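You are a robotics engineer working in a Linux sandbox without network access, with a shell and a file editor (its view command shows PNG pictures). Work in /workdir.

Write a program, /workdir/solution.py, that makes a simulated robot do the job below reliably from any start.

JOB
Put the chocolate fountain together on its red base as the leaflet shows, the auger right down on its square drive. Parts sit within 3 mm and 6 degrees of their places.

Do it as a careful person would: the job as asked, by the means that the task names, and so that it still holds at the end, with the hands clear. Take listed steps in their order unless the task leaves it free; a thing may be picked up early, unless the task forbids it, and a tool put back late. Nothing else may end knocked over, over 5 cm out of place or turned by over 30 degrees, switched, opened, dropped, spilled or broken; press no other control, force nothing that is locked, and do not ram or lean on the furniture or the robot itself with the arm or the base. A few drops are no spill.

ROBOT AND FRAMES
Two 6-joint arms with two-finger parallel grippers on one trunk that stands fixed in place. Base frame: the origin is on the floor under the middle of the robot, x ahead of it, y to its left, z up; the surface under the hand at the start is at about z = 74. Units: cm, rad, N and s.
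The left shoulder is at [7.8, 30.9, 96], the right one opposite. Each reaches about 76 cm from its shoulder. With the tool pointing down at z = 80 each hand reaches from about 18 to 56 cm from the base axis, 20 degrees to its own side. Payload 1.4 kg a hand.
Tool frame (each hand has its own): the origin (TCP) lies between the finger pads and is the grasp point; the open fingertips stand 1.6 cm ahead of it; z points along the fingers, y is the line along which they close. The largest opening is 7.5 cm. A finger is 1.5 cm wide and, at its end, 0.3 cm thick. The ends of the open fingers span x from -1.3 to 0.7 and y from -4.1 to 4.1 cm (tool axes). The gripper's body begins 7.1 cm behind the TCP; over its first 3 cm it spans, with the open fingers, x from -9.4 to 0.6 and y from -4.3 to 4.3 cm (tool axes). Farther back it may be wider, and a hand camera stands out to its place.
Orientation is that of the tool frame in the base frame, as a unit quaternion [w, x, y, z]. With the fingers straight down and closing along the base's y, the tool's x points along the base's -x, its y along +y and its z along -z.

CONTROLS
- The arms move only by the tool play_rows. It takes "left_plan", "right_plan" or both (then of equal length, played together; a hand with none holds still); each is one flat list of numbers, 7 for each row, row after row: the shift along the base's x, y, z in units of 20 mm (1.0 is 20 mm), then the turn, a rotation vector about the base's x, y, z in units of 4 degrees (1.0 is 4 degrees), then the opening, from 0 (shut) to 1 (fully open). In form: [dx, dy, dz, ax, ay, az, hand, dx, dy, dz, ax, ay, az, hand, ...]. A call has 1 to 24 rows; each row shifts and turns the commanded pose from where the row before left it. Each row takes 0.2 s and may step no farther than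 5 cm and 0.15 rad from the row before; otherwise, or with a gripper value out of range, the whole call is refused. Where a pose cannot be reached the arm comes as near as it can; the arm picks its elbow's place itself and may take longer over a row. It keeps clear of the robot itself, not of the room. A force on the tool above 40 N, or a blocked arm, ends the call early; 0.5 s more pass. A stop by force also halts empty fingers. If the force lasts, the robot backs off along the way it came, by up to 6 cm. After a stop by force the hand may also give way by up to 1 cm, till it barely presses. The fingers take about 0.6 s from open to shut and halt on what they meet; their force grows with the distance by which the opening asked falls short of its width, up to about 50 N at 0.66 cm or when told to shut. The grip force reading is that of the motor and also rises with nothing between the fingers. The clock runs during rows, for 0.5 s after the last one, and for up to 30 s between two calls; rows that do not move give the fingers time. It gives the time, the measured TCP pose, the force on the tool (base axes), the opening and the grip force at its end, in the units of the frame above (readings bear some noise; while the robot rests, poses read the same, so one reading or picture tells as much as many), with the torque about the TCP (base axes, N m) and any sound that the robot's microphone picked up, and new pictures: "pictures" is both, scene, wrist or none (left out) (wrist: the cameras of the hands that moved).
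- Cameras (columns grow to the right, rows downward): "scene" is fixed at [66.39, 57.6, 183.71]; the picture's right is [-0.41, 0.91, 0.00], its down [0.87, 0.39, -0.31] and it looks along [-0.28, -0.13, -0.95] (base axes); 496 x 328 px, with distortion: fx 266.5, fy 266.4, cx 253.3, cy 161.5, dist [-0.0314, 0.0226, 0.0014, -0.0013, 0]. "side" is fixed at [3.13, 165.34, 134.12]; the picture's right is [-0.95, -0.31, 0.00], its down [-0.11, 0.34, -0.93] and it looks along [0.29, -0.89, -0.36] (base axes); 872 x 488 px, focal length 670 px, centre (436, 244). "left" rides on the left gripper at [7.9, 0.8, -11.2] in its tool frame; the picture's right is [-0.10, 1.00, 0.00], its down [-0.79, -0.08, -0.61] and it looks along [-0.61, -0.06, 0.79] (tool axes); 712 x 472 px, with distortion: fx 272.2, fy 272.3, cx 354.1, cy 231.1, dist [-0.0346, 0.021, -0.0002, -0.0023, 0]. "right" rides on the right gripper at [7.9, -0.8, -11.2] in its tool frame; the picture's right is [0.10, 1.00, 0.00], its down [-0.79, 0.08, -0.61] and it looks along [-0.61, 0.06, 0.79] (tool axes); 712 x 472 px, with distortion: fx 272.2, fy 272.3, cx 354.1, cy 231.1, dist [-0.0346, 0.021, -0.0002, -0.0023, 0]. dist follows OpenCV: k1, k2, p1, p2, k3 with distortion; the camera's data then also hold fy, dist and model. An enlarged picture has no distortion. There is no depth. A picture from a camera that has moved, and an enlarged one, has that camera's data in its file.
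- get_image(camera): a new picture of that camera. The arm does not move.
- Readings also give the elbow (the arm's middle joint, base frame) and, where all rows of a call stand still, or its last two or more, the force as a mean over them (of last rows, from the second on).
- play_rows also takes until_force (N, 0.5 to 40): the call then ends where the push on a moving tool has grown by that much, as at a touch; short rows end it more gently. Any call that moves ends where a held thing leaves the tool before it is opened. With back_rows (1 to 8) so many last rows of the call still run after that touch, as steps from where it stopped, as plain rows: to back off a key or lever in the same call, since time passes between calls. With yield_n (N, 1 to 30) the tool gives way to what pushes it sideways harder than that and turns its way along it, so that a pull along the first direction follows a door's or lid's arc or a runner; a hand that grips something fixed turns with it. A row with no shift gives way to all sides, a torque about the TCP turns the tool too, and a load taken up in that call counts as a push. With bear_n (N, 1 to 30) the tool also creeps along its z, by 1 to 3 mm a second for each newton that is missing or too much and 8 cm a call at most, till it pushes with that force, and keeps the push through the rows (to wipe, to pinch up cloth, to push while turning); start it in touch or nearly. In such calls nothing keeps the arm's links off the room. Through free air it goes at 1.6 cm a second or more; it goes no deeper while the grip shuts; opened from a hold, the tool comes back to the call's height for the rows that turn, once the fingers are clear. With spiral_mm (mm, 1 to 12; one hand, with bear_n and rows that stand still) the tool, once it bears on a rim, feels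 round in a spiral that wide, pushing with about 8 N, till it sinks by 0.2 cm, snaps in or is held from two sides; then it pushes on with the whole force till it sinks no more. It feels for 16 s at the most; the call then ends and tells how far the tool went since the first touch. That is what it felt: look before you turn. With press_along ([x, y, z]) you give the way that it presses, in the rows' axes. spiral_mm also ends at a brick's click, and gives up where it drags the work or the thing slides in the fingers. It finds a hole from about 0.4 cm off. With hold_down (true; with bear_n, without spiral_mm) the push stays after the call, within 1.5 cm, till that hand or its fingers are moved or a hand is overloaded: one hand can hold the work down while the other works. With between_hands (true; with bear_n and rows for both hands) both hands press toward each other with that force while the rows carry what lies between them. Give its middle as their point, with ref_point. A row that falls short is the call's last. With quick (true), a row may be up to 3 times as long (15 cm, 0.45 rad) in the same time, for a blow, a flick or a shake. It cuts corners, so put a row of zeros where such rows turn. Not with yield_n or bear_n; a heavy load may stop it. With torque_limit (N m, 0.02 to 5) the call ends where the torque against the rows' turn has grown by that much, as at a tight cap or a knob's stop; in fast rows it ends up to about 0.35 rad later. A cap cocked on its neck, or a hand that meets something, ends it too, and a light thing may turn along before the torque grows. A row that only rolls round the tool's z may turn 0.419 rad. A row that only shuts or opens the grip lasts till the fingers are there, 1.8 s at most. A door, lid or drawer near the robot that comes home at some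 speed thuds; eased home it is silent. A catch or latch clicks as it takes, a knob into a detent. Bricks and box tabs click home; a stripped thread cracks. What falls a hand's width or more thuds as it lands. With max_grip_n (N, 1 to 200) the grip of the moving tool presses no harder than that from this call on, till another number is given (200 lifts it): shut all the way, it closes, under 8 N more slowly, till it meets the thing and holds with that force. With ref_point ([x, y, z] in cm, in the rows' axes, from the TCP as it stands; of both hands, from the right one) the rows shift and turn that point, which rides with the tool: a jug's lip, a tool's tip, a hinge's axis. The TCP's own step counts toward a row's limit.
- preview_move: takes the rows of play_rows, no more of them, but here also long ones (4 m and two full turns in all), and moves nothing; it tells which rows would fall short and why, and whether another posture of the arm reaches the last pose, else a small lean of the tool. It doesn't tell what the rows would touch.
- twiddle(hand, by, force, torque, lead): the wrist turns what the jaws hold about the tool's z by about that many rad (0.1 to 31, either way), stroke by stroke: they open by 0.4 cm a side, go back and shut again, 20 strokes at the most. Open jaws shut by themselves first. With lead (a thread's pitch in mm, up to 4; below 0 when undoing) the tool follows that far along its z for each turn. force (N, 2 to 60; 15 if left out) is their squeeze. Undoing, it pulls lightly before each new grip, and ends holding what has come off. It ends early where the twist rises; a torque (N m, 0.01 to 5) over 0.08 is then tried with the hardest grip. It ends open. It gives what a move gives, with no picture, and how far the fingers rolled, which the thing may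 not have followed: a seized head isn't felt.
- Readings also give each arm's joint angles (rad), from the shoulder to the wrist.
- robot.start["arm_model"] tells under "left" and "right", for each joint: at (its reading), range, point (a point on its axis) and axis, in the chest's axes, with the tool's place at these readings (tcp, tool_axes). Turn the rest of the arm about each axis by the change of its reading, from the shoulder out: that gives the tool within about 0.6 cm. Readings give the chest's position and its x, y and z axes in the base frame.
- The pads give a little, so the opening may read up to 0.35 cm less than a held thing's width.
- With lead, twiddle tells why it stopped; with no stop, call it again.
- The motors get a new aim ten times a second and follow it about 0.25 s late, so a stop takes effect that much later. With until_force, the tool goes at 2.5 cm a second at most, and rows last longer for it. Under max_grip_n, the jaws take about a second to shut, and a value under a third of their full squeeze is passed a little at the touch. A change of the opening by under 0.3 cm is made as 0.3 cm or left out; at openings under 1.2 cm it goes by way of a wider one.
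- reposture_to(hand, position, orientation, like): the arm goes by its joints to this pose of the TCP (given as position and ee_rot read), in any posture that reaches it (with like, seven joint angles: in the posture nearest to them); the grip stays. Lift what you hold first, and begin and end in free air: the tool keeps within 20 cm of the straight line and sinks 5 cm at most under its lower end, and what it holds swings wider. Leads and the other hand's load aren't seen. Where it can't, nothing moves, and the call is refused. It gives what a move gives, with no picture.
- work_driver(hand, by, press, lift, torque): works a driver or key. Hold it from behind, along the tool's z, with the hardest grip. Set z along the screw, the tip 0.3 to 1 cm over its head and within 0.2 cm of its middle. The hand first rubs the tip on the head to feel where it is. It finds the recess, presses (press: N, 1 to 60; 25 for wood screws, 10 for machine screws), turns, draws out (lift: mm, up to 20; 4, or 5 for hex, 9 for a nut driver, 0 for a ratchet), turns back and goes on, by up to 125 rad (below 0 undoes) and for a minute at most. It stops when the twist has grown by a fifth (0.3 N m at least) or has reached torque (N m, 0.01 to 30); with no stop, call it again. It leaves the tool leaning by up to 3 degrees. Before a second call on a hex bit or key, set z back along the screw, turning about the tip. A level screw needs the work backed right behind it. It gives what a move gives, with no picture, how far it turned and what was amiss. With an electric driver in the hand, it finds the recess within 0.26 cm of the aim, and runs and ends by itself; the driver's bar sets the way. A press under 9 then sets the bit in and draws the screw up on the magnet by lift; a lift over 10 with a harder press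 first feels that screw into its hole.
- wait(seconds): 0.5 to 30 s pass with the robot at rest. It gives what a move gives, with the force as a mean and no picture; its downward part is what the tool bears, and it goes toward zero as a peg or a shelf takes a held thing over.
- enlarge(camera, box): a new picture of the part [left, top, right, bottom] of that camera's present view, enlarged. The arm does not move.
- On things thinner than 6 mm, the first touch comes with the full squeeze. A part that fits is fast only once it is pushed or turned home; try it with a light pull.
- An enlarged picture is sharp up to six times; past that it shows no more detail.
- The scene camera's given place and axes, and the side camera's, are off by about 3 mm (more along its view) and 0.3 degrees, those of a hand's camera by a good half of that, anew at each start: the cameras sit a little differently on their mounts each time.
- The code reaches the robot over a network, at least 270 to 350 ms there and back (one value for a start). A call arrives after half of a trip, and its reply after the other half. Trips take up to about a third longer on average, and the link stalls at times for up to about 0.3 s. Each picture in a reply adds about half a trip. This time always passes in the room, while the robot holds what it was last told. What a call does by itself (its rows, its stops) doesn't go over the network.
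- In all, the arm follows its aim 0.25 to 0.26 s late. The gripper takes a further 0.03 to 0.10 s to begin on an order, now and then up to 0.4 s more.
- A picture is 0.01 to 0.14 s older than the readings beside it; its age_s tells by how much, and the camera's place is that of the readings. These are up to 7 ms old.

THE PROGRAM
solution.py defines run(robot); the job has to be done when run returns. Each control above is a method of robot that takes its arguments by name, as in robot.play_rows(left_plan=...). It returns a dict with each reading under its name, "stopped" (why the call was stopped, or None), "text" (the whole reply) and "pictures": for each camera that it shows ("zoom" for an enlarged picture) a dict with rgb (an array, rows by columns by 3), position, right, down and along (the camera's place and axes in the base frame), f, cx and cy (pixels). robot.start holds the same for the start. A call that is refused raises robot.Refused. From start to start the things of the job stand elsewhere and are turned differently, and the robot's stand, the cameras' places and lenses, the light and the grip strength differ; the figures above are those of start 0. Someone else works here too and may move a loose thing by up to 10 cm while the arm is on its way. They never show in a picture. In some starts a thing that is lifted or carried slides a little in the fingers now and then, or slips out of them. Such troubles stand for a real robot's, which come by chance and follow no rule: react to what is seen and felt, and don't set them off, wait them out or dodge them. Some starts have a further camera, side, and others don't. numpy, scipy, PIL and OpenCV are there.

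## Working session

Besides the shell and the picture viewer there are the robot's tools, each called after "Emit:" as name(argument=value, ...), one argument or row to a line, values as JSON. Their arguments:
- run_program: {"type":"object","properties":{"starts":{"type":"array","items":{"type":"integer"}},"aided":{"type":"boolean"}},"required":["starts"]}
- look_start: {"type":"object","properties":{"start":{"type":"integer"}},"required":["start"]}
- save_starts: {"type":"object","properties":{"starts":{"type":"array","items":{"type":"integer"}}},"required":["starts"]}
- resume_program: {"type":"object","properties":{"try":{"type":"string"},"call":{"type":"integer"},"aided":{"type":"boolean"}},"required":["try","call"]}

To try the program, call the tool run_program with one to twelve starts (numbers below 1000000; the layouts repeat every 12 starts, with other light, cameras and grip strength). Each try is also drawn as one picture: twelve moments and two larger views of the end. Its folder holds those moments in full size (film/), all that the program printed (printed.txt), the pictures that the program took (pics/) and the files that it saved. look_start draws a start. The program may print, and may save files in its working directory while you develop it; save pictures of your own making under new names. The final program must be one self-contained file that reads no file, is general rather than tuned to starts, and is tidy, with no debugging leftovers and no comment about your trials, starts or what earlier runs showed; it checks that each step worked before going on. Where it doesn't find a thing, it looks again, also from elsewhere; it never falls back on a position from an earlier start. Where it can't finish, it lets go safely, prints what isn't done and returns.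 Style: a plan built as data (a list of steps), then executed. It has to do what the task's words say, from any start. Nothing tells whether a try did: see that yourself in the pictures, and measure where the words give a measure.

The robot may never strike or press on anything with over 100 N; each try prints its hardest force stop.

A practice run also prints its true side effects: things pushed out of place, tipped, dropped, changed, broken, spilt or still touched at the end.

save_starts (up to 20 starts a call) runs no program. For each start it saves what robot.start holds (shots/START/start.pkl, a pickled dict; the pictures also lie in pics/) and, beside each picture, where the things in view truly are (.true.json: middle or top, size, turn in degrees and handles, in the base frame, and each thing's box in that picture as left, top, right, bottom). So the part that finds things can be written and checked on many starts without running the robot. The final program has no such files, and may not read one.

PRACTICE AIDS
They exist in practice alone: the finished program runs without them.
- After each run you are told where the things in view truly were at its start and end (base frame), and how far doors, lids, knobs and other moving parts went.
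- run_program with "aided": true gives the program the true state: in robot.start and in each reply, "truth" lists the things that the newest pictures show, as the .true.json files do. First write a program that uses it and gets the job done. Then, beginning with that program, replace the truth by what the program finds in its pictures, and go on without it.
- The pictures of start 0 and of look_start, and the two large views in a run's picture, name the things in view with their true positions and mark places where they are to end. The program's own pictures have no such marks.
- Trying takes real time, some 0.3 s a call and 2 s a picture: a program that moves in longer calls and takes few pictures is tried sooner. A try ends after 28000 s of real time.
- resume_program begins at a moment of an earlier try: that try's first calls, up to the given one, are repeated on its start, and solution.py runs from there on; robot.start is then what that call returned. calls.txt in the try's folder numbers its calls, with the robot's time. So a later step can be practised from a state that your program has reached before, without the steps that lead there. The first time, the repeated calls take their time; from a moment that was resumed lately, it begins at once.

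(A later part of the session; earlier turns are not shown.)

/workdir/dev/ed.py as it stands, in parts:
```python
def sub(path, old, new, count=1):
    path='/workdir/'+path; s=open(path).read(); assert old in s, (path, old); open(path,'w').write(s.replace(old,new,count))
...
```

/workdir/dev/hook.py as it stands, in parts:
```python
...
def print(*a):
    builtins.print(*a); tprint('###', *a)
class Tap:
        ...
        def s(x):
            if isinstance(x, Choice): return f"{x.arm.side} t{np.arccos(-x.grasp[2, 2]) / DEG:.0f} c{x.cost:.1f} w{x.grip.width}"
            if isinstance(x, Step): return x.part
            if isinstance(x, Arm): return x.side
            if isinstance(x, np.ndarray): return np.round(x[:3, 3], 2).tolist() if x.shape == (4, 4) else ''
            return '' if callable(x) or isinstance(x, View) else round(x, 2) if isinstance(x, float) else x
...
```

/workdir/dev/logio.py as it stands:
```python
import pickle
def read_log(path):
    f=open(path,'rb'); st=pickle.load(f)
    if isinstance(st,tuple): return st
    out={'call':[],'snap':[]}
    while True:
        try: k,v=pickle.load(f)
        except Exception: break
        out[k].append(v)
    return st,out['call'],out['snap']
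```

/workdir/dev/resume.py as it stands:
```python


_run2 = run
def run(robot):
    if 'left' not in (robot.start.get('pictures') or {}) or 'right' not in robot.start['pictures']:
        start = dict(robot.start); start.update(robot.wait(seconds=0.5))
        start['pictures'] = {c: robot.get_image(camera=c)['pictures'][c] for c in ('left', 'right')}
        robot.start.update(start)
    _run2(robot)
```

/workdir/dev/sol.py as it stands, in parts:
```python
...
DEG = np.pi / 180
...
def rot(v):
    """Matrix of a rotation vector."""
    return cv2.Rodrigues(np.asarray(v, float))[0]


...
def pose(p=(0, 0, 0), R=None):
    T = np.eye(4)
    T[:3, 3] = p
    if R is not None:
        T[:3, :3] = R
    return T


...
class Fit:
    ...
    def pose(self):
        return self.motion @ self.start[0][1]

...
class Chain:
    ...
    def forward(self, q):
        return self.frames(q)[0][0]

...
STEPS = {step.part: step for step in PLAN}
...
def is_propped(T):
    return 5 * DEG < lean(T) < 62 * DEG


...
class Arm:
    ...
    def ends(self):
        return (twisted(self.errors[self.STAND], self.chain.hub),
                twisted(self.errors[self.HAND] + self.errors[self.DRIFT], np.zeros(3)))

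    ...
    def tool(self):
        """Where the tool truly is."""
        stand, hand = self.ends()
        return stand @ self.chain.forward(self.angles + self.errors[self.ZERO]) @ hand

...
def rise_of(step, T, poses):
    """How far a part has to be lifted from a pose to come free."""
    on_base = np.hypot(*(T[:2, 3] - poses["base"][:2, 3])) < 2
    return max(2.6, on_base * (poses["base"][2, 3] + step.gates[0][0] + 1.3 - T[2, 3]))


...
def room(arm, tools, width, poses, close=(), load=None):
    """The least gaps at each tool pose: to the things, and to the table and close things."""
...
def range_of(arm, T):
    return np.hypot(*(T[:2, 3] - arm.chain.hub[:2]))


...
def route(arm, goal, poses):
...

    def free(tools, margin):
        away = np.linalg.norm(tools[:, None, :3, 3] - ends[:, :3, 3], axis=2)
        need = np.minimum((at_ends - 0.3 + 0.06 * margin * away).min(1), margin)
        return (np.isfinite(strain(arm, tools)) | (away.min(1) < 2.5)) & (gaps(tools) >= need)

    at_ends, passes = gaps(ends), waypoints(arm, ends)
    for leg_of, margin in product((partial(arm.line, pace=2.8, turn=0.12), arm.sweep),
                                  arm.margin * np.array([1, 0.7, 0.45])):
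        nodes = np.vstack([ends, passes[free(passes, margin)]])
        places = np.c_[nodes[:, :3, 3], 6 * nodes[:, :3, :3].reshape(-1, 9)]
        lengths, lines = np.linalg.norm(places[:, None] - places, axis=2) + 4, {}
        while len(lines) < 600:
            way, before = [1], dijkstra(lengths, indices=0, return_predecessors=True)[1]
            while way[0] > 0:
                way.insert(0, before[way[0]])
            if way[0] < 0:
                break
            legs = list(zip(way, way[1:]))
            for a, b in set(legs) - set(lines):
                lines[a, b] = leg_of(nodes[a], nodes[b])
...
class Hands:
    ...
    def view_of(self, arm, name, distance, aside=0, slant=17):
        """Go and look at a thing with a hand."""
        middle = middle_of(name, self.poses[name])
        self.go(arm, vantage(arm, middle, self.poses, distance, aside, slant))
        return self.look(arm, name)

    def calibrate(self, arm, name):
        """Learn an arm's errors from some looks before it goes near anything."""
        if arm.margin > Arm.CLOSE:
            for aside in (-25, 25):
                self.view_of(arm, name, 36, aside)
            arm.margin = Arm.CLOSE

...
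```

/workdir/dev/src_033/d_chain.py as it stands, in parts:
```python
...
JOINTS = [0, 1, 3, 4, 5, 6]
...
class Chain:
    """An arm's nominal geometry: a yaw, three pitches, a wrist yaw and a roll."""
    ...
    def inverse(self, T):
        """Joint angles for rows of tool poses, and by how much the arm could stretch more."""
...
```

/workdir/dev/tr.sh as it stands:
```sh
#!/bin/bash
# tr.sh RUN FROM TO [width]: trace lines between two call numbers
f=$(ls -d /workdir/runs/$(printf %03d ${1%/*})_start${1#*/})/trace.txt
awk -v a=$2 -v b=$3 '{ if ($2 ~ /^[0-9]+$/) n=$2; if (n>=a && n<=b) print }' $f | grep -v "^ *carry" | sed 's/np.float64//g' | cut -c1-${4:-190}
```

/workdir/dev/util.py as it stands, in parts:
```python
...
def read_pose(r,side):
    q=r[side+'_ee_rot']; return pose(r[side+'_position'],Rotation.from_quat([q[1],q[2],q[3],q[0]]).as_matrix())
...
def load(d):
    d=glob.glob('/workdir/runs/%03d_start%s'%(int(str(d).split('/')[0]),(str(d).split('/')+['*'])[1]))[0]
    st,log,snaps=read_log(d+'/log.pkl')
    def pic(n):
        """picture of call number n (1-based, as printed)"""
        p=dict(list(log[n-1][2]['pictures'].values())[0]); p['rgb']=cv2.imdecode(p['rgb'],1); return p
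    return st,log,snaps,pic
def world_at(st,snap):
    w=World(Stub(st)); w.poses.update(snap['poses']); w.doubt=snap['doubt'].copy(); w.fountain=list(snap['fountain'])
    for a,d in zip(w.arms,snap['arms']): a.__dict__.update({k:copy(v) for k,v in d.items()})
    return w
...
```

```bash
cd /workdir && dev/tr.sh 36/301 0 125 170 | head -70
```

```text
park 0 t=0 left 95
park 1 t=113 right 95
  hunt 4 base True 2.3s [(39, 46, 0.93)] err[-0.33, 0.26, -0.01] tilt 0.1/0
  hunt 14 bowl True 23.6s [(28, 34, 0.61), (16, 18, 0.21), (68, 61, 0.27), (48, 29, 0.17), (30, 31, 0.2), (28, 34, 0.6), (28, 35, 0.51), (45, 30, 0.27), (50, 57, 0.17), (
  hunt 15 large True 2.8s [(47, 27, 0.79)] err[-0.42, 0.35, -0.01] tilt 0.1/0
  hunt 16 middle True 2.4s [(43, 5, 0.82)] err[-0.44, 0.43, -0.01] tilt 0.1/0
  hunt 17 small True 2.5s [(52, 61, 0.87)] err[-0.41, 0.31, -0.01] tilt 0.1/0
  hunt 18 board True 2.1s [(28, 18, 0.94)] 
  hunt 25 auger True 17.9s [(26, 23, 0.29), (29, 12, 0.56), (19, 20, 0.27), (24, 23, 0.24), (30, 21, 0.26), (19, 7, 0.2), (29, 20, 0.23)] err[-0.26, 0.25, 0.01] tilt 0.2/
  hunt 40 tower False 46.5s [(17, 5, 0.35), (17, 12, 0.22), (21, 44, 0.31), (24, 20, 0.16), (58, 83, 0.21), (72, -21, 0.29), (73, -21, 0.23), (38, -21, 0.37), (50, -21, 0
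  hunt 41 crown True 2.9s [(54, 42, 0.87)] err[-0.4, 0.31, 0.04] tilt 0.1/0
park 41 t=114 left 135
park 42 t=159 right 135
  hunt 58 tower True 50.5s [(17, 5, 0.36), (17, 6, 0.36), (17, -7, 0.37), (17, -8, 0.33), (20, 44, 0.33), (22, 44, 0.51), (17, 12, 0.23), (17, 12, 0.22), (24, 21, 0.21), 
take 58 t=162 tower left t45 c4.7 w4.3
  glance 60 1.5s base:0.93/63 bowl:0.71/133 large:0.71/129 middle:0.65/103 small:0.72/85 board:0.93/90 auger:0.74/71 crown:0.70/49 tower:0.00/0
  look 62 l w7.45 [13.8, 36.5, 102.6] corr [-0.57, -0.66, -0.42] 4.24deg bowl:0.78/392 base:0.80/65 tower:0.64/140 board:0.93/109
  glance 64 1.5s base:0.93/63 bowl:0.70/123 large:0.72/129 middle:0.66/103 small:0.71/85 board:0.93/90 auger:0.72/71 crown:0.70/49 tower:0.00/0
  look 66 l w7.45 [15.0, 37.5, 103.6] corr [-0.05, 0.12, 0.08] 0.24deg bowl:0.78/380 base:0.82/86 tower:0.73/86 board:0.98/46
  glance 69 1.6s base:0.99/25 bowl:0.68/115 large:0.70/129 middle:0.65/103 small:0.72/85 board:0.91/90 auger:0.78/70 crown:0.69/49 tower:0.00/0
  look 71 l w6.47 [22.0, 44.7, 88.5] corr [1.01, 0.51, 0.5] 0.31deg bowl:0.78/458 tower:0.80/199 board:0.96/144 auger:0.57/54
  look 74 l w6.47 [20.7, 44.0, 84.0] corr [-0.02, -0.09, 0.0] 0.19deg bowl:0.78/377 tower:0.77/267 board:0.98/114 middle:0.85/60
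  look 80 l w6.47 [20.8, 44.0, 81.7] corr [-0.01, 0.02, 0.0] 0.04deg tower:0.88/246 bowl:0.78/138 middle:0.91/39 large:0.00/0
  look 84 l w4.21 [21.1, 44.4, 84.3] corr [0.06, 0.08, -0.03] 0.12deg tower:0.74/439 bowl:0.79/391 board:0.98/104 middle:0.84/54 large:0.94/47
      held tower off seat [-2.49, 10.87, -3.28] moved [0.09, 0.01, -0.07] 0.9deg err[-0.21, 0.58, -0.03] tilt 38.0/38 | err[-0.19, 0.45, -0.01]
set_down 84 t=221 left [38.0, 15.0, 74.0]
chase 86 t=228 bowl scene 
  hunt 88 bowl True 7.3s [(30, 29, 0.72), (30, 29, 0.78)] err[-0.51, 0.46, 1.03] tilt 0.6/0
  glance 88 9.3s base:0.93/63 bowl:0.35/174
### bowl: the bowl has been moved
put_away 88 t=228 left
set_down 88 t=228 left [41.0, 15.0, 74.0]
###    STOPPED 89 stopped in row 19 (left hand): the force on the tool passed its limit 
### bowl: the left arm was stopped in row 19 (left hand): the force on the tool passed its limit at 40 N (the readings are from after the stop); the commanded pose is now
put_away 89 t=236 left
set_down 89 t=236 left [41.0, 15.0, 74.0]
###    STOPPED 91 stopped in row 13 (left hand): the arm was blocked; the commanded pose
### bowl: the left arm was stopped in row 13 (left hand): the arm was blocked; the commanded pose is now the measured one
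put_away 91 t=244 left
set_down 91 t=244 left [44.0, 15.0, 74.0]
  glance 94 1.6s base:0.93/63 bowl:0.67/264 large:0.72/129 middle:0.64/51 small:0.72/85 board:0.94/18 auger:0.00/0 crown:0.69/49
  look 97 l w4.17 [52.3, 10.4, 81.4] corr [-0.94, 1.52, 0.36] 1.46deg tower:0.45/367 middle:0.85/106 large:0.84/236
      held tower off seat [25.47, -20.46, -8.82] moved [0.8, -0.54, -1.45] 2.7deg err[-0.1, -0.52, -1.06] tilt 21.2/50 | err[-0.39, 0.49, -0.02]
lower 97 t=250 left [44.0, 15.0, 74.0]
  look 108 l w6.47 [53.4, 8.7, 89.2] corr [0.08, -0.13, -0.09] 0.08deg large:0.82/238 tower:0.11/226 board:0.37/64 middle:0.39/73
chase 108 t=269 tower None  True
  hunt 108 tower False 12.1s [(50, 6, 0.24), (66, -6, 0.21), (49, 5, 0.34), (49, 1, 0.3), (54, 12, 0.22), (52, 5, 0.42), (52, -12, 0.41), (50, 9, 0.47), (53, 10, 0.36), (
### bowl: the tower is not where it was
park 108 t=269 left 95
###    STOPPED 109 stopped in row 22 (left hand): the arm was blocked; the commanded pose
### bowl: the left arm was stopped in row 22 (left hand): the arm was blocked; the commanded pose is now the measured one
park 109 t=288 left 95
park 111 t=290 right 95
  hunt 120 tower True 13.9s [(50, 8, 0.16), (53, 18, 0.19), (52, 13, 0.19), (47, 11, 0.14), (53, 7, 0.16), (54, 4, 0.66), (40, 8, 0.24)] err[-0.47, 0.41, 0.03] tilt 94.4/
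take 120 t=293 bowl left t38 c2.3 w3.3
###    STOPPED 123 stopped in row 14 (left hand): the arm was blocked; the commanded pose
### bowl: the left arm was stopped in row 14 (left hand): the arm was blocked; the commanded pose is now the measured one
take 123 t=308 bowl left t38 c2.3 w3.3
```

View /workdir/runs/036_start301/film.png

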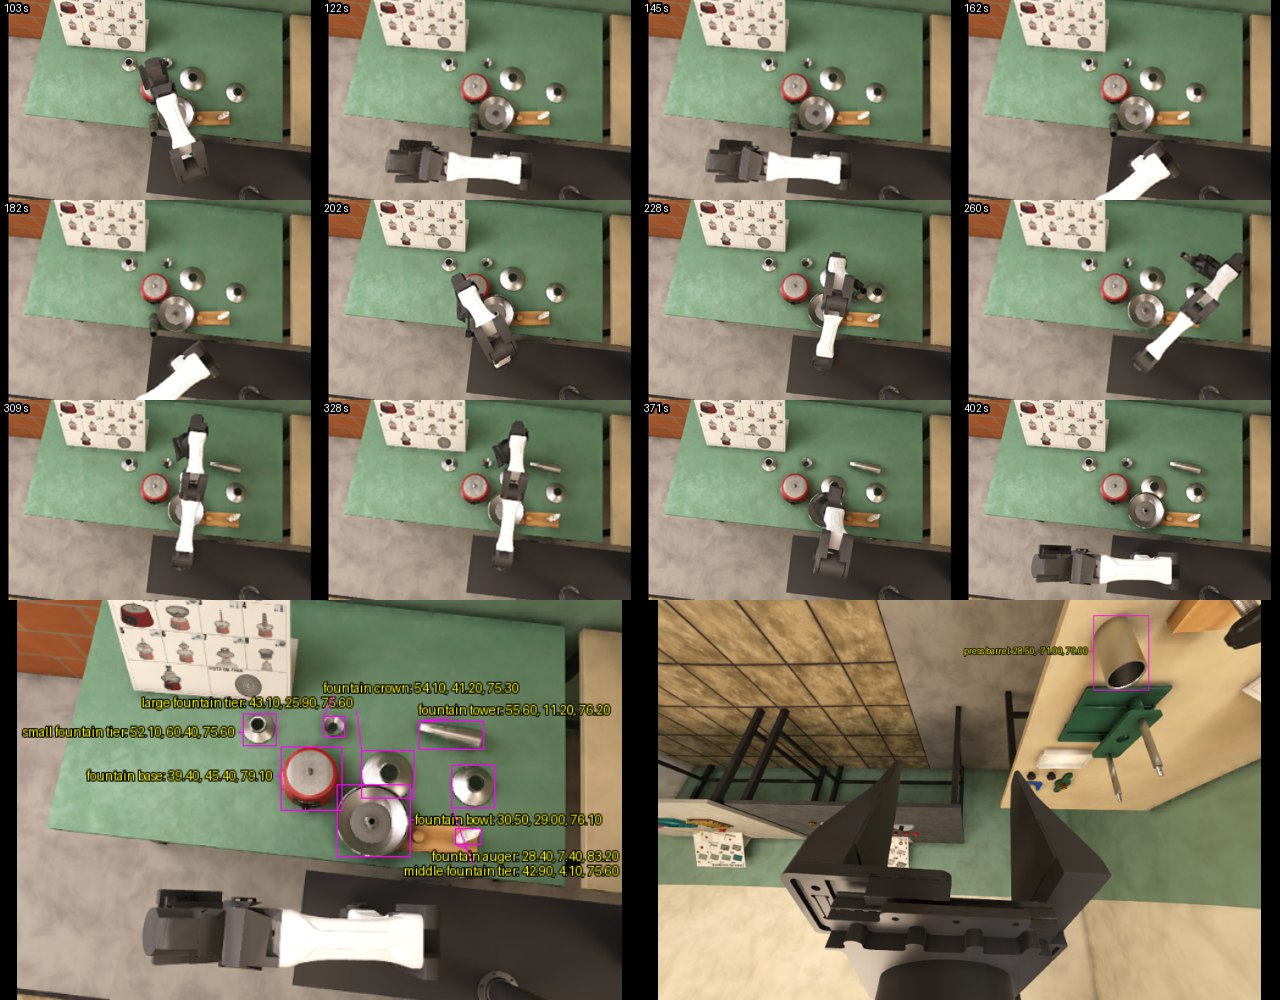

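```bash
cd /workdir && cat src/d_chain.py && cd dev && cat > an82.py <<'E'
from util import *
st,log,snaps,pic=load(sys.argv[1]); a,b=int(sys.argv[2]),int(sys.argv[3])
ch=Chain(st,'left'); print(ch.limits)
for n in range(a,b+1):
    name,k,r=log[n-1]
    if name=='play_rows':
        q=np.array(r['left_joint angles'])[JOINTS]; T=read_pose(r,'left'); qq,s=ch.inverse(T[None])
        print(n,len(k.get('left_plan',[]))//7,np.round(T[:3,3],1),q,'ik',qq[0],s.round(1),(r['stopped'] or '')[:40])
E
python3 an82.py 36/301 81 123
```

```text
# -------------------------------------------------------------- kinematics

JOINTS = [0, 1, 3, 4, 5, 6]


def turn_about(axis, angles):
    return Rotation.from_rotvec(np.multiply.outer(angles, np.eye(3)[axis])).as_matrix()


class Chain:
    """An arm's nominal geometry: a yaw, three pitches, a wrist yaw and a roll."""

    LEVEL = np.array([0, 0, np.pi / 2, 0, np.pi / 2, 0])
    NEARLY_STRAIGHT = 0.999  # An elbow that is stretched any farther may flip over.

    def __init__(self, start, side):
        model = start["arm_model"][side]
        at, points, axes = (np.array(model[k], float)[JOINTS] for k in ("at", "point", "axis"))
        self.limits = np.array(model["range"], float)[JOINTS].T
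        link = pose(start["chest position"], np.array(start["chest axes"]).T)
        for i in range(6):
            step = about(points[i], rot(unit(axes[i]) * (self.LEVEL[i] - at[i])))
            points[i], axes[i] = apply(link, points[i]), link[:3, :3] @ axes[i]
            link = link @ step
        tool = link @ pose(model["tcp"], np.array(model["tool_axes"]).T)
        wrist = np.array([points[4, 0], points[0, 1], points[5, 2]])
        self.signs = np.sign(axes[np.arange(6), [2, 1, 1, 1, 2, 0]])
        self.hub = np.array([*points[0, :2], points[1, 2]])
        self.links = np.diff([self.hub, *points[1:4], wrist], axis=0) * [1, 0, 1]
        self.square = np.round(tool[:3, :3])
        self.grip = self.square.T @ (tool[:3, 3] - wrist)

    def frames(self, q):
        """Tool poses, and each joint's point and axis, for rows of joint angles."""
        a = (np.atleast_2d(q) - self.LEVEL) * self.signs
        R = turn_about(2, a[:, 0])
        points, axes = [np.tile(self.hub, (len(a), 1))], [R[:, :, 2]]
        for i, axis in zip((1, 2, 3, 4), (1, 1, 1, 2)):
            points.append(points[-1] + R @ self.links[i - 1])
            axes.append(R[:, :, axis])
            R = R @ turn_about(axis, a[:, i])
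        points.append(points[-1])
        axes.append(R[:, :, 0])
        R = R @ turn_about(0, a[:, 5]) @ self.square
        T = np.tile(np.eye(4), (len(a), 1, 1))
        T[:, :3, :3], T[:, :3, 3] = R, points[-1] + R @ self.grip
        return T, np.stack(points, 1), np.stack(axes, 1) * self.signs[:, None]

    def forward(self, q):
        return self.frames(q)[0][0]

    def jacobian(self, q):
        T, points, axes = (part[0] for part in self.frames(q))
        return np.vstack([np.cross(axes, T[:3, 3] - points).T, axes.T])

    def inverse(self, T):
        """Joint angles for rows of tool poses, and by how much the arm could stretch more."""
        T = np.reshape(T, (-1, 4, 4))
        wrist = T[:, :3, 3] - T[:, :3, :3] @ self.grip - self.hub
        swivel = np.arctan2(wrist[:, 1], wrist[:, 0])
        M = turn_about(2, -swivel) @ T[:, :3, :3] @ self.square.T
        pitch, side = np.arctan2(-M[:, 2, 0], M[:, 0, 0]), np.arcsin(np.clip(M[:, 1, 0], -1, 1))
        roll = np.arctan2(-M[:, 1, 2], M[:, 1, 1])
        shoulder, upper, fore, hand = self.links[:, 0] - 1j * self.links[:, 2]
        span = (np.hypot(wrist[:, 0], wrist[:, 1]) - 1j * wrist[:, 2]
                - shoulder - hand * np.exp(1j * pitch))
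        cosine = (abs(span) ** 2 + abs(upper) ** 2 - abs(fore) ** 2) / (2 * abs(span) * abs(upper))
        lift = np.angle(span / upper) - np.arccos(np.clip(cosine, -1, self.NEARLY_STRAIGHT))
        bend = np.angle((span - upper * np.exp(1j * lift)) / fore)
        a = wrap(np.c_[swivel, lift, bend - lift, pitch - bend, side, roll])
        return a * self.signs + self.LEVEL, abs(upper) + abs(fore) - abs(span)


def tool_axes(heading, tilt):
    """Fingers down, then tipped toward the heading; the camera sits on the other side."""
    return rot(heading * UP) @ rot([0, -tilt, 0]) @ np.diag([-1.0, 1, -1])
[[-2.58 -1.54  0.03 -1.54  0.03 -2.06]
 [ 3.02  2.06  3.05  1.54  3.11  2.06]]
81 2 [21.  44.6 81.6] [-0.66  0.22  2.31  0.69  1.6  -0.44] ik [-0.66  0.22  2.31  0.7   1.6  -0.44] [25.2] 
82 7 [21.2 44.8 84.3] [-0.66  0.15  2.26  0.8   1.59 -0.44] ik [-0.66  0.15  2.26  0.8   1.6  -0.44] [24.2] 
85 22 [38.  15.1 83.8] [0.03 0.75 1.73 0.97 0.84 1.05] ik [0.03 0.75 1.73 0.97 0.84 1.05] [13.7] 
89 19 [50.8  6.8 78.1] [0.39 1.43 0.3  1.35 1.33 0.08] ik [0.39 1.41 0.34 1.33 1.33 0.08] [0.1] stopped in row 19 (left hand): the force
90 13 [47.3  6.8 76.1] [ 0.49  1.61  0.    1.59  1.44 -0.29] ik [ 0.49  1.38  0.48  1.35  1.44 -0.29] [0.4] 
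91 13 [52.9  8.5 81.3] [ 0.71  1.65  0.    1.55  2.35 -0.93] ik [ 0.71  1.42  0.47  1.32  2.35 -0.93] [0.3] stopped in row 13 (left hand): the arm w
92 21 [52.9  8.4 81.3] [ 0.71  1.65  0.    1.55  2.35 -0.93] ik [ 0.71  1.41  0.49  1.3   2.35 -0.93] [0.4] 
93 21 [52.6  8.6 80.6] [ 0.71  1.59  0.15  1.49  2.35 -0.91] ik [ 0.71  1.5   0.33  1.4   2.34 -0.91] [0.1] 
98 19 [55.7  5.9 82. ] [ 0.74  1.66  0.04  1.4   2.47 -1.33] ik [ 0.74  1.47  0.43  1.2   2.47 -1.32] [0.2] 
99 19 [55.7  5.9 82. ] [ 0.74  1.66  0.04  1.4   2.47 -1.33] ik [ 0.74  1.47  0.43  1.2   2.47 -1.32] [0.2] 
100 19 [56.5  6.7 82. ] [ 0.67  1.53  0.15  1.33  2.2  -1.16] ik [ 0.67  1.44  0.33  1.24  2.2  -1.15] [0.] 
101 20 [56.5  6.7 81.9] [ 0.67  1.52  0.17  1.32  2.2  -1.15] ik [ 0.67  1.44  0.33  1.24  2.2  -1.15] [0.1] 
102 19 [56.8  6.6 82.6] [ 0.67  1.52  0.15  1.32  2.2  -1.15] ik [ 0.67  1.43  0.33  1.23  2.2  -1.15] [0.] 
103 19 [57.2  6.2 84.4] [ 0.67  1.5   0.11  1.33  2.2  -1.15] ik [ 0.67  1.37  0.39  1.19  2.2  -1.14] [0.1] 
104 21 [56.6  6.6 82.7] [ 0.67  1.51  0.15  1.33  2.2  -1.13] ik [ 0.67  1.42  0.33  1.24  2.2  -1.13] [0.] 
105 2 [57.1  6.2 84.4] [ 0.67  1.45  0.22  1.28  2.2  -1.13] ik [ 0.67  1.39  0.33  1.23  2.2  -1.13] [0.] 
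106 8 [54.4  6.4 89.4] [ 0.7   1.45  0.01  1.55  2.22 -1.08] ik [ 0.7   1.22  0.47  1.32  2.22 -1.08] [0.4] 
109 22 [56.3 45.6 96.1] [-0.15  1.23  0.02  1.56  1.9  -0.6 ] ik [-0.15  1.01  0.47  1.33  1.9  -0.6 ] [0.3] stopped in row 22 (left hand): the arm w
110 15 [56.2 45.6 95.9] [-0.15  1.23  0.03  1.56  1.9  -0.6 ] ik [-0.15  1.01  0.46  1.34  1.9  -0.6 ] [0.3] 
111 15 [56.2 45.6 95.9] [-0.15  1.23  0.03  1.56  1.9  -0.6 ] ik [-0.15  1.01  0.46  1.33  1.9  -0.6 ] [0.3] 
112 0 [56.2 45.6 95.8] [-0.15  1.23  0.03  1.56  1.9  -0.6 ] ik [-0.15  1.02  0.46  1.34  1.9  -0.6 ] [0.3] 
121 2 [56.4 45.6 96.2] [-0.15  1.22  0.04  1.55  1.9  -0.6 ] ik [-0.15  1.02  0.44  1.35  1.9  -0.6 ] [0.3] 
122 15 [56.4 45.4 95.2] [-0.15  1.19  0.13  1.51  1.9  -0.61] ik [-0.15  1.09  0.35  1.4   1.9  -0.6 ] [0.1] 
123 14 [56.6 33.2 82.1] [-0.    1.48  0.01  1.56  1.88  0.49] ik [-0.    1.26  0.47  1.32  1.88  0.49] [0.3] stopped in row 14 (left hand): the arm w
```

```bash
cd /workdir/dev && cat > an83.py <<'E'
from util import *
st,log,snaps,pic=load('36/301'); ch=Chain(st,'left')
n0=max(k for k in snaps if k<=84) if isinstance(snaps,dict) else None
print(type(snaps), list(snaps)[:3] if isinstance(snaps,dict) else snaps[0][:2])
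sn=[s for s in (snaps.values() if isinstance(snaps,dict) else snaps)]
snap=[s for s in snaps if s[0]<=84][-1][2] if not isinstance(snaps,dict) else snaps[n0]
if isinstance(snap,tuple): snap=snap[-1]
w=world_at(st,snap); a=w.arms[0]; a.grip=STEPS['tower'].spares[0]
T=ch.forward(a.aim)
for n in (85,89,90):
    name,k,r=log[n-1]; rows=np.reshape(k['left_plan'],(-1,7)); print('call',n,len(rows),r['text'][:160])
    for i,row in enumerate(rows):
        T=pose(T[:3,3]+2*row[:3],rot(row[3:6]*4*DEG)@T[:3,:3]); q,s=ch.inverse(T[None])
        a.q=q[0]-a.sag; tool=a.tool
        g=[room(a,tool[None],a.width,{},load=a.burden)[0,0]]
        import sol; R=sol.ROBOT; sol.ROBOT=[]
        g+=[room(a,tool[None],a.width,{m:w.poses[m]},load=a.burden)[0,0] for m in('bowl','middle','large')]; sol.ROBOT=R
        if i%2==0: print('  ',i,T[:3,3].round(1),q[0],s.round(1),np.round(g,1))
    if r['stopped']: T=read_pose(r,'left')
E
python3 an83.py
```

```text
<class 'list'> (60, 'left')
call 85 22 time_s: 227.8
left_position: [38.02, 15.12, 83.83]
left_ee_rot: [-0.303, -0.498, 0.78, -0.228]
left_wrist_force: [-1.8, 1.9, -0.1]
left_moment: [0.04, 0.0, -0.0
   0 [21.9 44.3 84.1] [-0.63  0.19  2.22  0.83  1.61 -0.38] [23.3] [ 0.3 -0.   4.7  4.7]
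   2 [24.6 41.3 84.7] [-0.5   0.32  2.08  0.97  1.59 -0.18] [20.3] [ 3.5 -0.   4.7  4.7]
   4 [26.8 37.8 85.4] [-0.39  0.45  1.93  1.13  1.54  0.01] [17.3] [4.7 2.1 4.7 4.7]
   6 [28.4 33.9 86.1] [-0.29  0.56  1.8   1.26  1.45  0.17] [15.] [4.7 3.  4.7 4.7]
   8 [29.3 29.7 86.9] [-0.21  0.64  1.73  1.36  1.33  0.29] [13.7] [4.7 2.5 4.7 4.7]
   10 [29.4 25.3 87.7] [-0.13  0.69  1.71  1.42  1.19  0.39] [13.4] [4.7 2.7 4.7 4.7]
   12 [28.3 21.5 88.4] [-0.07  0.7   1.77  1.44  1.05  0.46] [14.4] [4.7 3.8 4.7 4.7]
   14 [29.6 20.4 87.9] [-0.05  0.71  1.75  1.39  1.    0.5 ] [14.] [4.7 4.1 4.7 4.7]
   16 [32.5 18.8 86.7] [-0.03  0.74  1.72  1.29  0.93  0.64] [13.5] [4.7 4.7 4.7 4.7]
   18 [35.5 16.9 85.3] [-0.    0.75  1.71  1.14  0.86  0.83] [13.3] [4.7 4.7 4.7 4.7]
   20 [37.4 15.1 83.9] [0.03 0.76 1.74 0.99 0.83 1.02] [13.8] [4.7 4.7 4.4 4.7]
call 89 19 time_s: 235.9
left_position: [50.82, 6.82, 78.07]
left_ee_rot: [0.0, 0.155, 0.98, -0.125]
left_wrist_force: [-18.6, 9.5, 4.8]
left_moment: [-0.07, -0.48, 0.0]
l
   0 [38.1 15.1 83.5] [0.04 0.79 1.67 1.02 0.86 0.99] [12.7] [4.7 4.7 4.  4.7]
   2 [38.2 14.9 83.3] [0.08 0.91 1.45 1.24 0.93 0.81] [9.2] [4.7 4.7 3.9 4.7]
   4 [38.3 14.8 83.1] [0.13 1.05 1.2  1.45 1.03 0.63] [5.8] [4.7 4.7 3.8 4.5]
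   6 [39.4 14.5 82. ] [0.18 1.16 1.   1.54 1.1  0.51] [3.6] [4.7 4.7 2.7 4. ]
   8 [41.1 14.1 80.4] [0.21 1.23 0.85 1.54 1.16 0.44] [2.4] [4.7 4.7 1.6 4.4]
   10 [43.  13.5 78.8] [0.24 1.31 0.69 1.54 1.21 0.37] [1.3] [4.7 4.7 1.7 4.7]
   12 [45.6 12.6 77.1] [0.27 1.42 0.49 1.53 1.26 0.31] [0.4] [4.7 4.7 1.5 4.7]
   14 [46.6 11.9 75.7] [0.32 1.49 0.33 1.54 1.35 0.21] [0.1] [4.7 4.7 0.9 4.7]
   16 [46.1 11.5 75.2] [0.38 1.5  0.33 1.54 1.46 0.09] [0.1] [4.7 4.7 0.3 4.7]
   18 [45.8 11.1 75.1] [ 0.45  1.5   0.33  1.54  1.58 -0.02] [0.1] [ 4.7  4.7 -0.1  4.7]
call 90 13 time_s: 239.8
left_position: [47.27, 6.84, 76.08]
left_ee_rot: [-0.04, 0.378, 0.923, -0.062]
left_wrist_force: [-12.8, 6.7, -6.2]
left_moment: [0.07, 0.21, 0.06
   0 [50.4  6.4 78.7] [0.4  1.2  0.72 1.1  1.33 0.11] [1.5] [4.7 4.7 2.2 4.7]
   2 [47.1  6.6 79.6] [0.42 0.86 1.34 0.68 1.34 0.15] [7.7] [4.7 4.7 1.1 4.7]
   4 [44.1  6.9 80.4] [0.45 0.65 1.72 0.39 1.37 0.2 ] [13.4] [4.7 4.7 0.  4.7]
   6 [43.4  7.6 80. ] [0.44 0.65 1.72 0.41 1.34 0.15] [13.5] [ 4.7  4.7 -0.1  4.7]
   8 [43.2  8.3 80.2] [ 0.43  0.74  1.54  0.66  1.32 -0.02] [10.5] [ 4.7  4.7 -0.1  4.7]
   10 [42.8  8.8 80.4] [ 0.46  0.84  1.33  0.91  1.37 -0.2 ] [7.5] [ 4.7  4.7 -0.1  4.7]
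   12 [42.5  9.6 80.7] [ 0.49  0.95  1.14  1.13  1.43 -0.36] [5.2] [ 4.7  4.7 -0.1  4.7]
```

```bash
cd /workdir && PYTHONPATH=dev:$PYTHONPATH python3 - <<'E'
from ed import sub
sub('src/f_planner.py','''    return max(2.6, on_base * (poses["base"][2, 3] + step.gates[0][0] + 1.3 - T[2, 3]))
''','''    return max(5.5 if is_propped(T) else 2.6,
               on_base * (poses["base"][2, 3] + step.gates[0][0] + 1.3 - T[2, 3]))
''',1)
sub('src/f_planner.py','''    def free(tools, margin):
        away = np.linalg.norm(tools[:, None, :3, 3] - ends[:, :3, 3], axis=2)
''','''    def apart(these, those):
        return np.linalg.norm((these[:, None] - those) * [6, 6, 6, 1], axis=(2, 3))

    def free(tools, margin):
        away = apart(tools, ends)
''',1)
sub('src/f_planner.py','''        places = np.c_[nodes[:, :3, 3], 6 * nodes[:, :3, :3].reshape(-1, 9)]
        lengths, lines = np.linalg.norm(places[:, None] - places, axis=2) + 4, {}
''','''        lengths, lines = apart(nodes, nodes) + 4, {}
''',1)
E
python3 build.py dev/hook.py dev/resume.py && awk 'length>100' dev/sol.py | wc -l; cd dev; cat > an84.py <<'E'
"""replay routes between consecutive logged look states, old against new planner"""
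from util import *
import importlib.util
spec=importlib.util.spec_from_file_location('old','/workdir/dev/solution_033.py'); old=importlib.util.module_from_spec(spec); spec.loader.exec_module(old)
def one(d):
    st,log,snaps,pic=load(d); out=[]; n=0; longer=0
    for (n0,s0,a),(n1,s1,b) in zip(snaps,snaps[1:]):
        if s0!=s1: continue
        w,w1=world_at(st,a),world_at(st,b); i=int(s0=='right'); arm,nxt=w.arms[i],w1.arms[i]
        if arm.load!=nxt.load or not any(log[k][0]=='get_image' and log[k][1]['camera']=='scene' for k in range(n0,n1)): continue
        if arm.load: arm.grip=None
        arm.width=nxt.width; res=[]
        for f in (old.route,route):
            try: res.append(len(f(arm,nxt.tool,w.poses)))
            except Exception as e: res.append(type(e).__name__)
        n+=1
        if res[0]!=res[1]: out.append((n0,*res))
    return d,n,out
if __name__=='__main__':
    from multiprocessing import Pool
    ds=[f"{int(os.path.basename(d)[:3])}/{d.split('start')[-1]}" for d in sorted(glob.glob('/workdir/runs/032_*'))]
    with Pool(2) as p:
        for r in p.imap(one,ds): print(r,flush=True)
E
time timeout 550 python3 an84.py
```

```text
0
('32/168', 26, [])
('32/169', 24, [])
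('32/172', 24, [(241, 31, 30)])
('32/177', 24, [])
('32/178', 25, [])
('32/179', 26, [])
('32/182', 24, [])
('32/183', 26, [(31, 18, 23)])
('32/185', 25, [])
('32/186', 24, [])
('32/187', 28, [])
('32/260', 27, [(30, 28, 29)])
real	0m30.410s
user	0m57.558s
sys	0m0.678s
```

Emit:
resume_program(
  try="033_start301",
  call=63,
  aided=true,
)

```text
start 301: the program ran to its end; ended at 155 s after 44 calls; force stops 0; side effects: fountain tower is still touched; picture: runs/037_start301/film.png
truly, at the start (base frame, cm): fountain base middle [39.4, 45.4, 79.1], turned -92.0 degrees; fountain bowl middle [30.4, 72.4, 76.1], turned -60.0 degrees; fountain auger middle [29.4, 15.2, 83.2], turned -85.0 degrees; fountain tower middle [26.4, 44.2, 81.7], turned -3.0 degrees; large fountain tier middle [47.8, 27.0, 75.6], turned -76.0 degrees; middle fountain tier middle [43.0, 4.1, 75.6], turned 27.0 degrees; small fountain tier middle [52.1, 60.4, 75.6], turned -82.0 degrees; fountain crown middle [54.1, 41.2, 75.3], turned 168.0 degrees; peg board middle [28.9, 20.1, 75.1], turned -85.0 degrees
truly, at the end (base frame, cm): fountain base middle [39.4, 45.4, 79.1], turned -92.0 degrees; fountain bowl middle [28.5, 33.8, 76.1], turned -125.0 degrees; fountain auger middle [28.9, 12.1, 83.2], turned -82.0 degrees; fountain tower middle [21.0, 43.6, 81.6], turned -5.0 degrees; large fountain tier middle [47.8, 27.0, 75.6], turned -76.0 degrees; middle fountain tier middle [43.0, 4.1, 75.6], turned 27.0 degrees; small fountain tier middle [52.1, 60.4, 75.6], turned -82.0 degrees; fountain crown middle [54.1, 41.2, 75.3], turned 168.0 degrees; press barrel middle [28.5, -71.0, 79.0], turned -90.0 degrees; press piston middle [28.5, -60.0, 75.5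], turned -90.0 degrees; barrel seal middle [28.5, -49.0, 74.2], turned -90.0 degrees
bowl: the left hand cannot look there
bowl: the left hand cannot look there
bowl: the left hand cannot look there
bowl: the left hand cannot look there
bowl: the left hand cannot look there
bowl: the left hand cannot look there
bowl: the left hand cannot look there
bowl: the left hand cannot look there
bowl: the left hand cannot look there
bowl: the left hand cannot look there
bowl: the left hand cannot look there
bowl: the left hand cannot look there
Not fitted: bowl, auger, tower, large, middle, small, crown (too many setbacks)
real 103s calls 41 cpu 29 {'play_rows': 3, 'get_image': 1, 'enlarge': 70}
```

```bash
cd /workdir; dev/tr.sh 37/301 0 125 330 | head -20
```

```text
park 0 t=0 left 95
park 1 t=113 right 95
  hunt 4 base True 2.4s [(39, 46, 0.93)] err[-0.33, 0.26, -0.01] tilt 0.1/0
  hunt 14 bowl True 21.1s [(28, 34, 0.61), (15, 19, 0.22), (48, 29, 0.18), (68, 61, 0.26), (28, 31, 0.2), (28, 34, 0.53), (28, 34, 0.51), (45, 30, 0.27), (49, 57, 0.17), (46, 30, 0.2)] err[-0.3, 0.35, -0.07] tilt 0.1/0
  hunt 15 large True 2.5s [(47, 27, 0.79)] err[-0.42, 0.35, -0.01] tilt 0.1/0
  hunt 16 middle True 2.0s [(43, 5, 0.82)] err[-0.44, 0.43, -0.01] tilt 0.1/0
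  hunt 17 small True 2.5s [(52, 61, 0.86)] err[-0.41, 0.31, -0.01] tilt 0.1/0
  hunt 18 board True 2.0s [(28, 18, 0.94)] 
  hunt 25 auger True 17.3s [(26, 23, 0.29), (29, 12, 0.58), (27, 22, 0.24), (30, 21, 0.27), (19, 7, 0.22), (19, 20, 0.26), (29, 20, 0.25)] err[-0.25, 0.24, 0.01] tilt 0.1/0 yaw 98
  hunt 40 tower True 40.9s [(17, 5, 0.35), (17, -7, 0.39), (17, 11, 0.22), (21, 44, 0.33), (24, 21, 0.19), (72, -21, 0.27), (38, -21, 0.37), (73, -21, 0.23), (17, -21, 0.36), (32, -21, 0.37), (24, 45, 0.54), (17, -2, 0.43), (17, -7, 0.44), (17, 5, 0.46), (17, 20, 0.34)] err[-0.77, 0.26, 0.42] tilt 31.8/37
  hunt 41 crown True 2.4s [(54, 42, 0.87)] err[-0.4, 0.31, 0.04] tilt 0.1/0
take 41 t=114 tower left t45 c4.6 w4.3
### bowl: the left hand cannot look there
take 41 t=114 tower left t45 c4.6 w4.3
### bowl: the left hand cannot look there
take 41 t=114 tower left t45 c4.6 w4.3
### bowl: the left hand cannot look there
take 41 t=114 tower left t45 c4.6 w4.3
### bowl: the left hand cannot look there
take 41 t=114 tower left t45 c4.6 w4.3
```

```bash
cd /workdir && PYTHONPATH=dev:$PYTHONPATH python3 - <<'E'
from ed import sub
sub('src/h_skills.py','''            for aside in (-25, 25):
                self.view_of(arm, name, 36, aside)
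''','''            mark = name if range_of(arm, self.poses[name]) > 30 else "base"
            for aside in (-25, 25):
                self.view_of(arm, mark, 36, aside)
''',1)
E
python3 build.py dev/hook.py dev/resume.py && awk 'length>100' dev/sol.py | wc -l
```

```text
0
```

Emit:
resume_program(
  try="033_start301",
  call=63,
  aided=true,
)

```text
start 301: the program ran to its end; ended at 891 s after 524 calls; force stops 0; side effects: none; picture: runs/038_start301/film.png
truly, at the start (base frame, cm): fountain base middle [39.4, 45.4, 79.1], turned -92.0 degrees; fountain bowl middle [30.4, 72.4, 76.1], turned -60.0 degrees; fountain auger middle [29.4, 15.2, 83.2], turned -85.0 degrees; fountain tower middle [26.4, 44.2, 81.7], turned -3.0 degrees; large fountain tier middle [47.8, 27.0, 75.6], turned -76.0 degrees; middle fountain tier middle [43.0, 4.1, 75.6], turned 27.0 degrees; small fountain tier middle [52.1, 60.4, 75.6], turned -82.0 degrees; fountain crown middle [54.1, 41.2, 75.3], turned 168.0 degrees; peg board middle [28.9, 20.1, 75.1], turned -85.0 degrees
truly, at the end (base frame, cm): fountain base middle [39.4, 45.4, 79.1], turned -92.0 degrees; fountain bowl middle [39.9, 45.4, 83.1], turned 178.0 degrees; fountain auger middle [39.9, 45.4, 91.0], turned -2.0 degrees; fountain tower middle [40.0, 45.4, 89.1], turned -77.0 degrees; large fountain tier middle [40.0, 45.3, 86.9], turned -38.0 degrees; middle fountain tier middle [40.0, 45.4, 90.1], turned 97.0 degrees; small fountain tier middle [40.0, 45.4, 93.1], turned -72.0 degrees; fountain crown middle [40.0, 45.3, 97.1], turned 94.0 degrees; press barrel middle [28.5, -71.0, 79.0], turned -90.0 degrees; press piston middle [28.5, -60.0, 75.5], turned -90.0 degrees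; barrel seal middle [28.5, -49.0, 74.2], turned -90.0 degrees
bowl: the tower has slid in the fingers
   STOPPED 119 stopped in row 11 (left hand): the held thing left the tool; the comma
bowl: the bowl is not where it was
real 1382s calls 521 cpu 104 {'play_rows': 804, 'get_image': 195, 'enlarge': 89, 'wait': 191}
```

```bash
cd /workdir; dev/tr.sh 38/301 41 135 175 | grep -v "glance\|^park" | head -42
```

```text
  hunt 41 crown True 3.4s [(54, 42, 0.87)] err[-0.4, 0.31, 0.04] tilt 0.1/0
take 41 t=114 tower left t45 c4.6 w4.3
  look 45 l w7.45 [24.5, 45.2, 95.4] corr [-0.38, -0.86, -1.05] 3.27deg bowl:0.74/438 large:0.76/177 base:0.78/135 small:0.73/129 board:0.97/143 auger:0.64/133 crown:0.66/68 t
  look 49 l w7.45 [28.1, 36.5, 97.2] corr [-0.32, 0.76, 0.14] 1.15deg large:0.83/239 bowl:0.78/211 base:0.78/135 small:0.65/104 crown:0.61/103 tower:0.91/76
  look 54 l w6.47 [21.4, 44.3, 88.3] corr [0.57, 0.1, 0.31] 0.53deg bowl:0.76/439 tower:0.84/201 board:0.95/144 middle:0.74/110 auger:0.53/52
  look 57 l w6.47 [20.4, 43.8, 83.8] corr [0.05, 0.04, -0.02] 0.11deg bowl:0.74/316 tower:0.80/228 board:0.89/104 middle:0.83/57
  look 62 l w6.47 [20.6, 44.2, 81.8] corr [-0.02, 0.04, 0.04] 0.10deg tower:0.85/199 bowl:0.77/141 middle:0.91/38 large:0.91/29
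  look 66 l w4.13 [20.6, 44.3, 87.2] corr [-0.01, 0.07, -0.03] 0.19deg tower:0.78/425 bowl:0.74/393 board:0.94/143 middle:0.77/97 auger:0.52/45 large:0.92/48
      held tower off seat [-3.31, 10.48, -1.86] moved [-0.18, -0.25, -1.32] 1.5deg err[-0.4, 0.38, -0.12] tilt 35.8/36 | err[-0.52, 0.37, -0.01]
lower 66 t=195 left [24.96, 44.77, 75.43]
  look 73 l w6.47 [20.9, 44.2, 89.1] corr [0.01, -0.0, 0.04] 0.08deg bowl:0.77/487 tower:0.81/215 board:0.94/150 auger:0.50/55 base:0.98/28
### bowl: the tower has slid in the fingers
take 73 t=208 tower left t45 c4.5 w4.3
  look 78 l w6.47 [20.7, 43.8, 87.7] corr [-0.05, -0.04, -0.05] 0.26deg bowl:0.77/459 tower:0.79/228 board:0.95/152 middle:0.76/107 auger:0.54/52
  look 81 l w6.47 [20.6, 44.0, 83.7] corr [-0.02, -0.03, -0.01] 0.09deg bowl:0.76/367 tower:0.78/249 board:0.94/107 middle:0.86/45
  look 84 l w6.47 [20.5, 44.0, 81.6] corr [0.01, 0.01, 0.0] 0.10deg tower:0.84/201 bowl:0.79/134 middle:0.87/36 large:0.91/32
  look 88 l w4.17 [20.5, 44.2, 87.1] corr [-0.01, 0.04, -0.04] 0.10deg tower:0.78/443 bowl:0.74/366 board:0.95/142 middle:0.77/92 large:0.91/47 auger:0.54/44
      held tower off seat [-3.1, 10.67, -0.55] moved [0.11, -0.07, 0.02] 0.3deg err[-0.38, 0.46, -0.15] tilt 36.2/36 | err[-0.52, 0.37, -0.01]
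set_down 88 t=228 left [41.0, 18.0, 74.0]
  look 93 l w4.17 [41.3, 17.7, 83.7] corr [0.12, 0.19, -0.04] 0.26deg tower:0.77/448 bowl:0.74/665 large:0.74/226 board:0.95/92
      held tower off seat [13.11, -16.53, -5.36] moved [-0.02, 0.03, 0.0] 0.1deg err[-0.61, 0.41, -0.08] tilt 0.9/1 | err[-0.51, 0.37, -0.01]
lower 93 t=238 left [41.0, 18.0, 74.0]
  look 100 l w6.47 [40.7, 17.0, 87.5] corr [-0.0, -0.02, 0.03] 0.08deg bowl:0.74/607 tower:0.82/337 large:0.76/287 board:0.95/71
take 100 t=249 bowl left t38 c2.3 w3.3
  look 106 l w5.5 [27.4, 32.9, 82.8] corr [0.02, -0.11, 0.17] 0.13deg bowl:0.74/496 large:0.79/235 crown:0.71/110 base:0.74/104
  look 109 l w5.5 [27.5, 33.5, 78.6] corr [-0.08, 0.03, -0.03] 0.17deg bowl:0.70/559 large:0.65/176 base:0.67/95 crown:0.78/89 board:0.90/56
  look 114 l w5.5 [27.8, 33.8, 76.4] corr [0.0, 0.04, -0.01] 0.09deg bowl:0.69/503 large:0.67/166 board:0.71/117 crown:0.75/41
  look 118 l w3.2 [27.2, 33.7, 78.9] corr [-0.05, -0.0, 0.05] 0.22deg bowl:0.67/490 large:0.68/161 board:0.89/123 base:0.59/61
      held bowl off seat [-11.69, -11.64, -4.42] moved [0.13, 0.01, 0.1] 0.4deg err[-0.5, 0.46, 0.01] tilt 1.1/1 | err[-0.54, 0.4, -0.02]
seat 118 t=281 left bowl
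###    STOPPED 119 stopped in row 11 (left hand): the held thing left the tool; the comma
### bowl: the bowl is not where it was
  hunt 132 bowl True 15.3s [(26, 34, 0.61), (28, 30, 0.19), (30, 35, 0.2), (23, 31, 0.24), (28, 41, 0.16), (26, 34, 0.53), (26, 34, 0.53), (26, 34, 0.43), (23, 32, 0.25), (28,
take 132 t=292 bowl left t38 c2.5 w3.3
```

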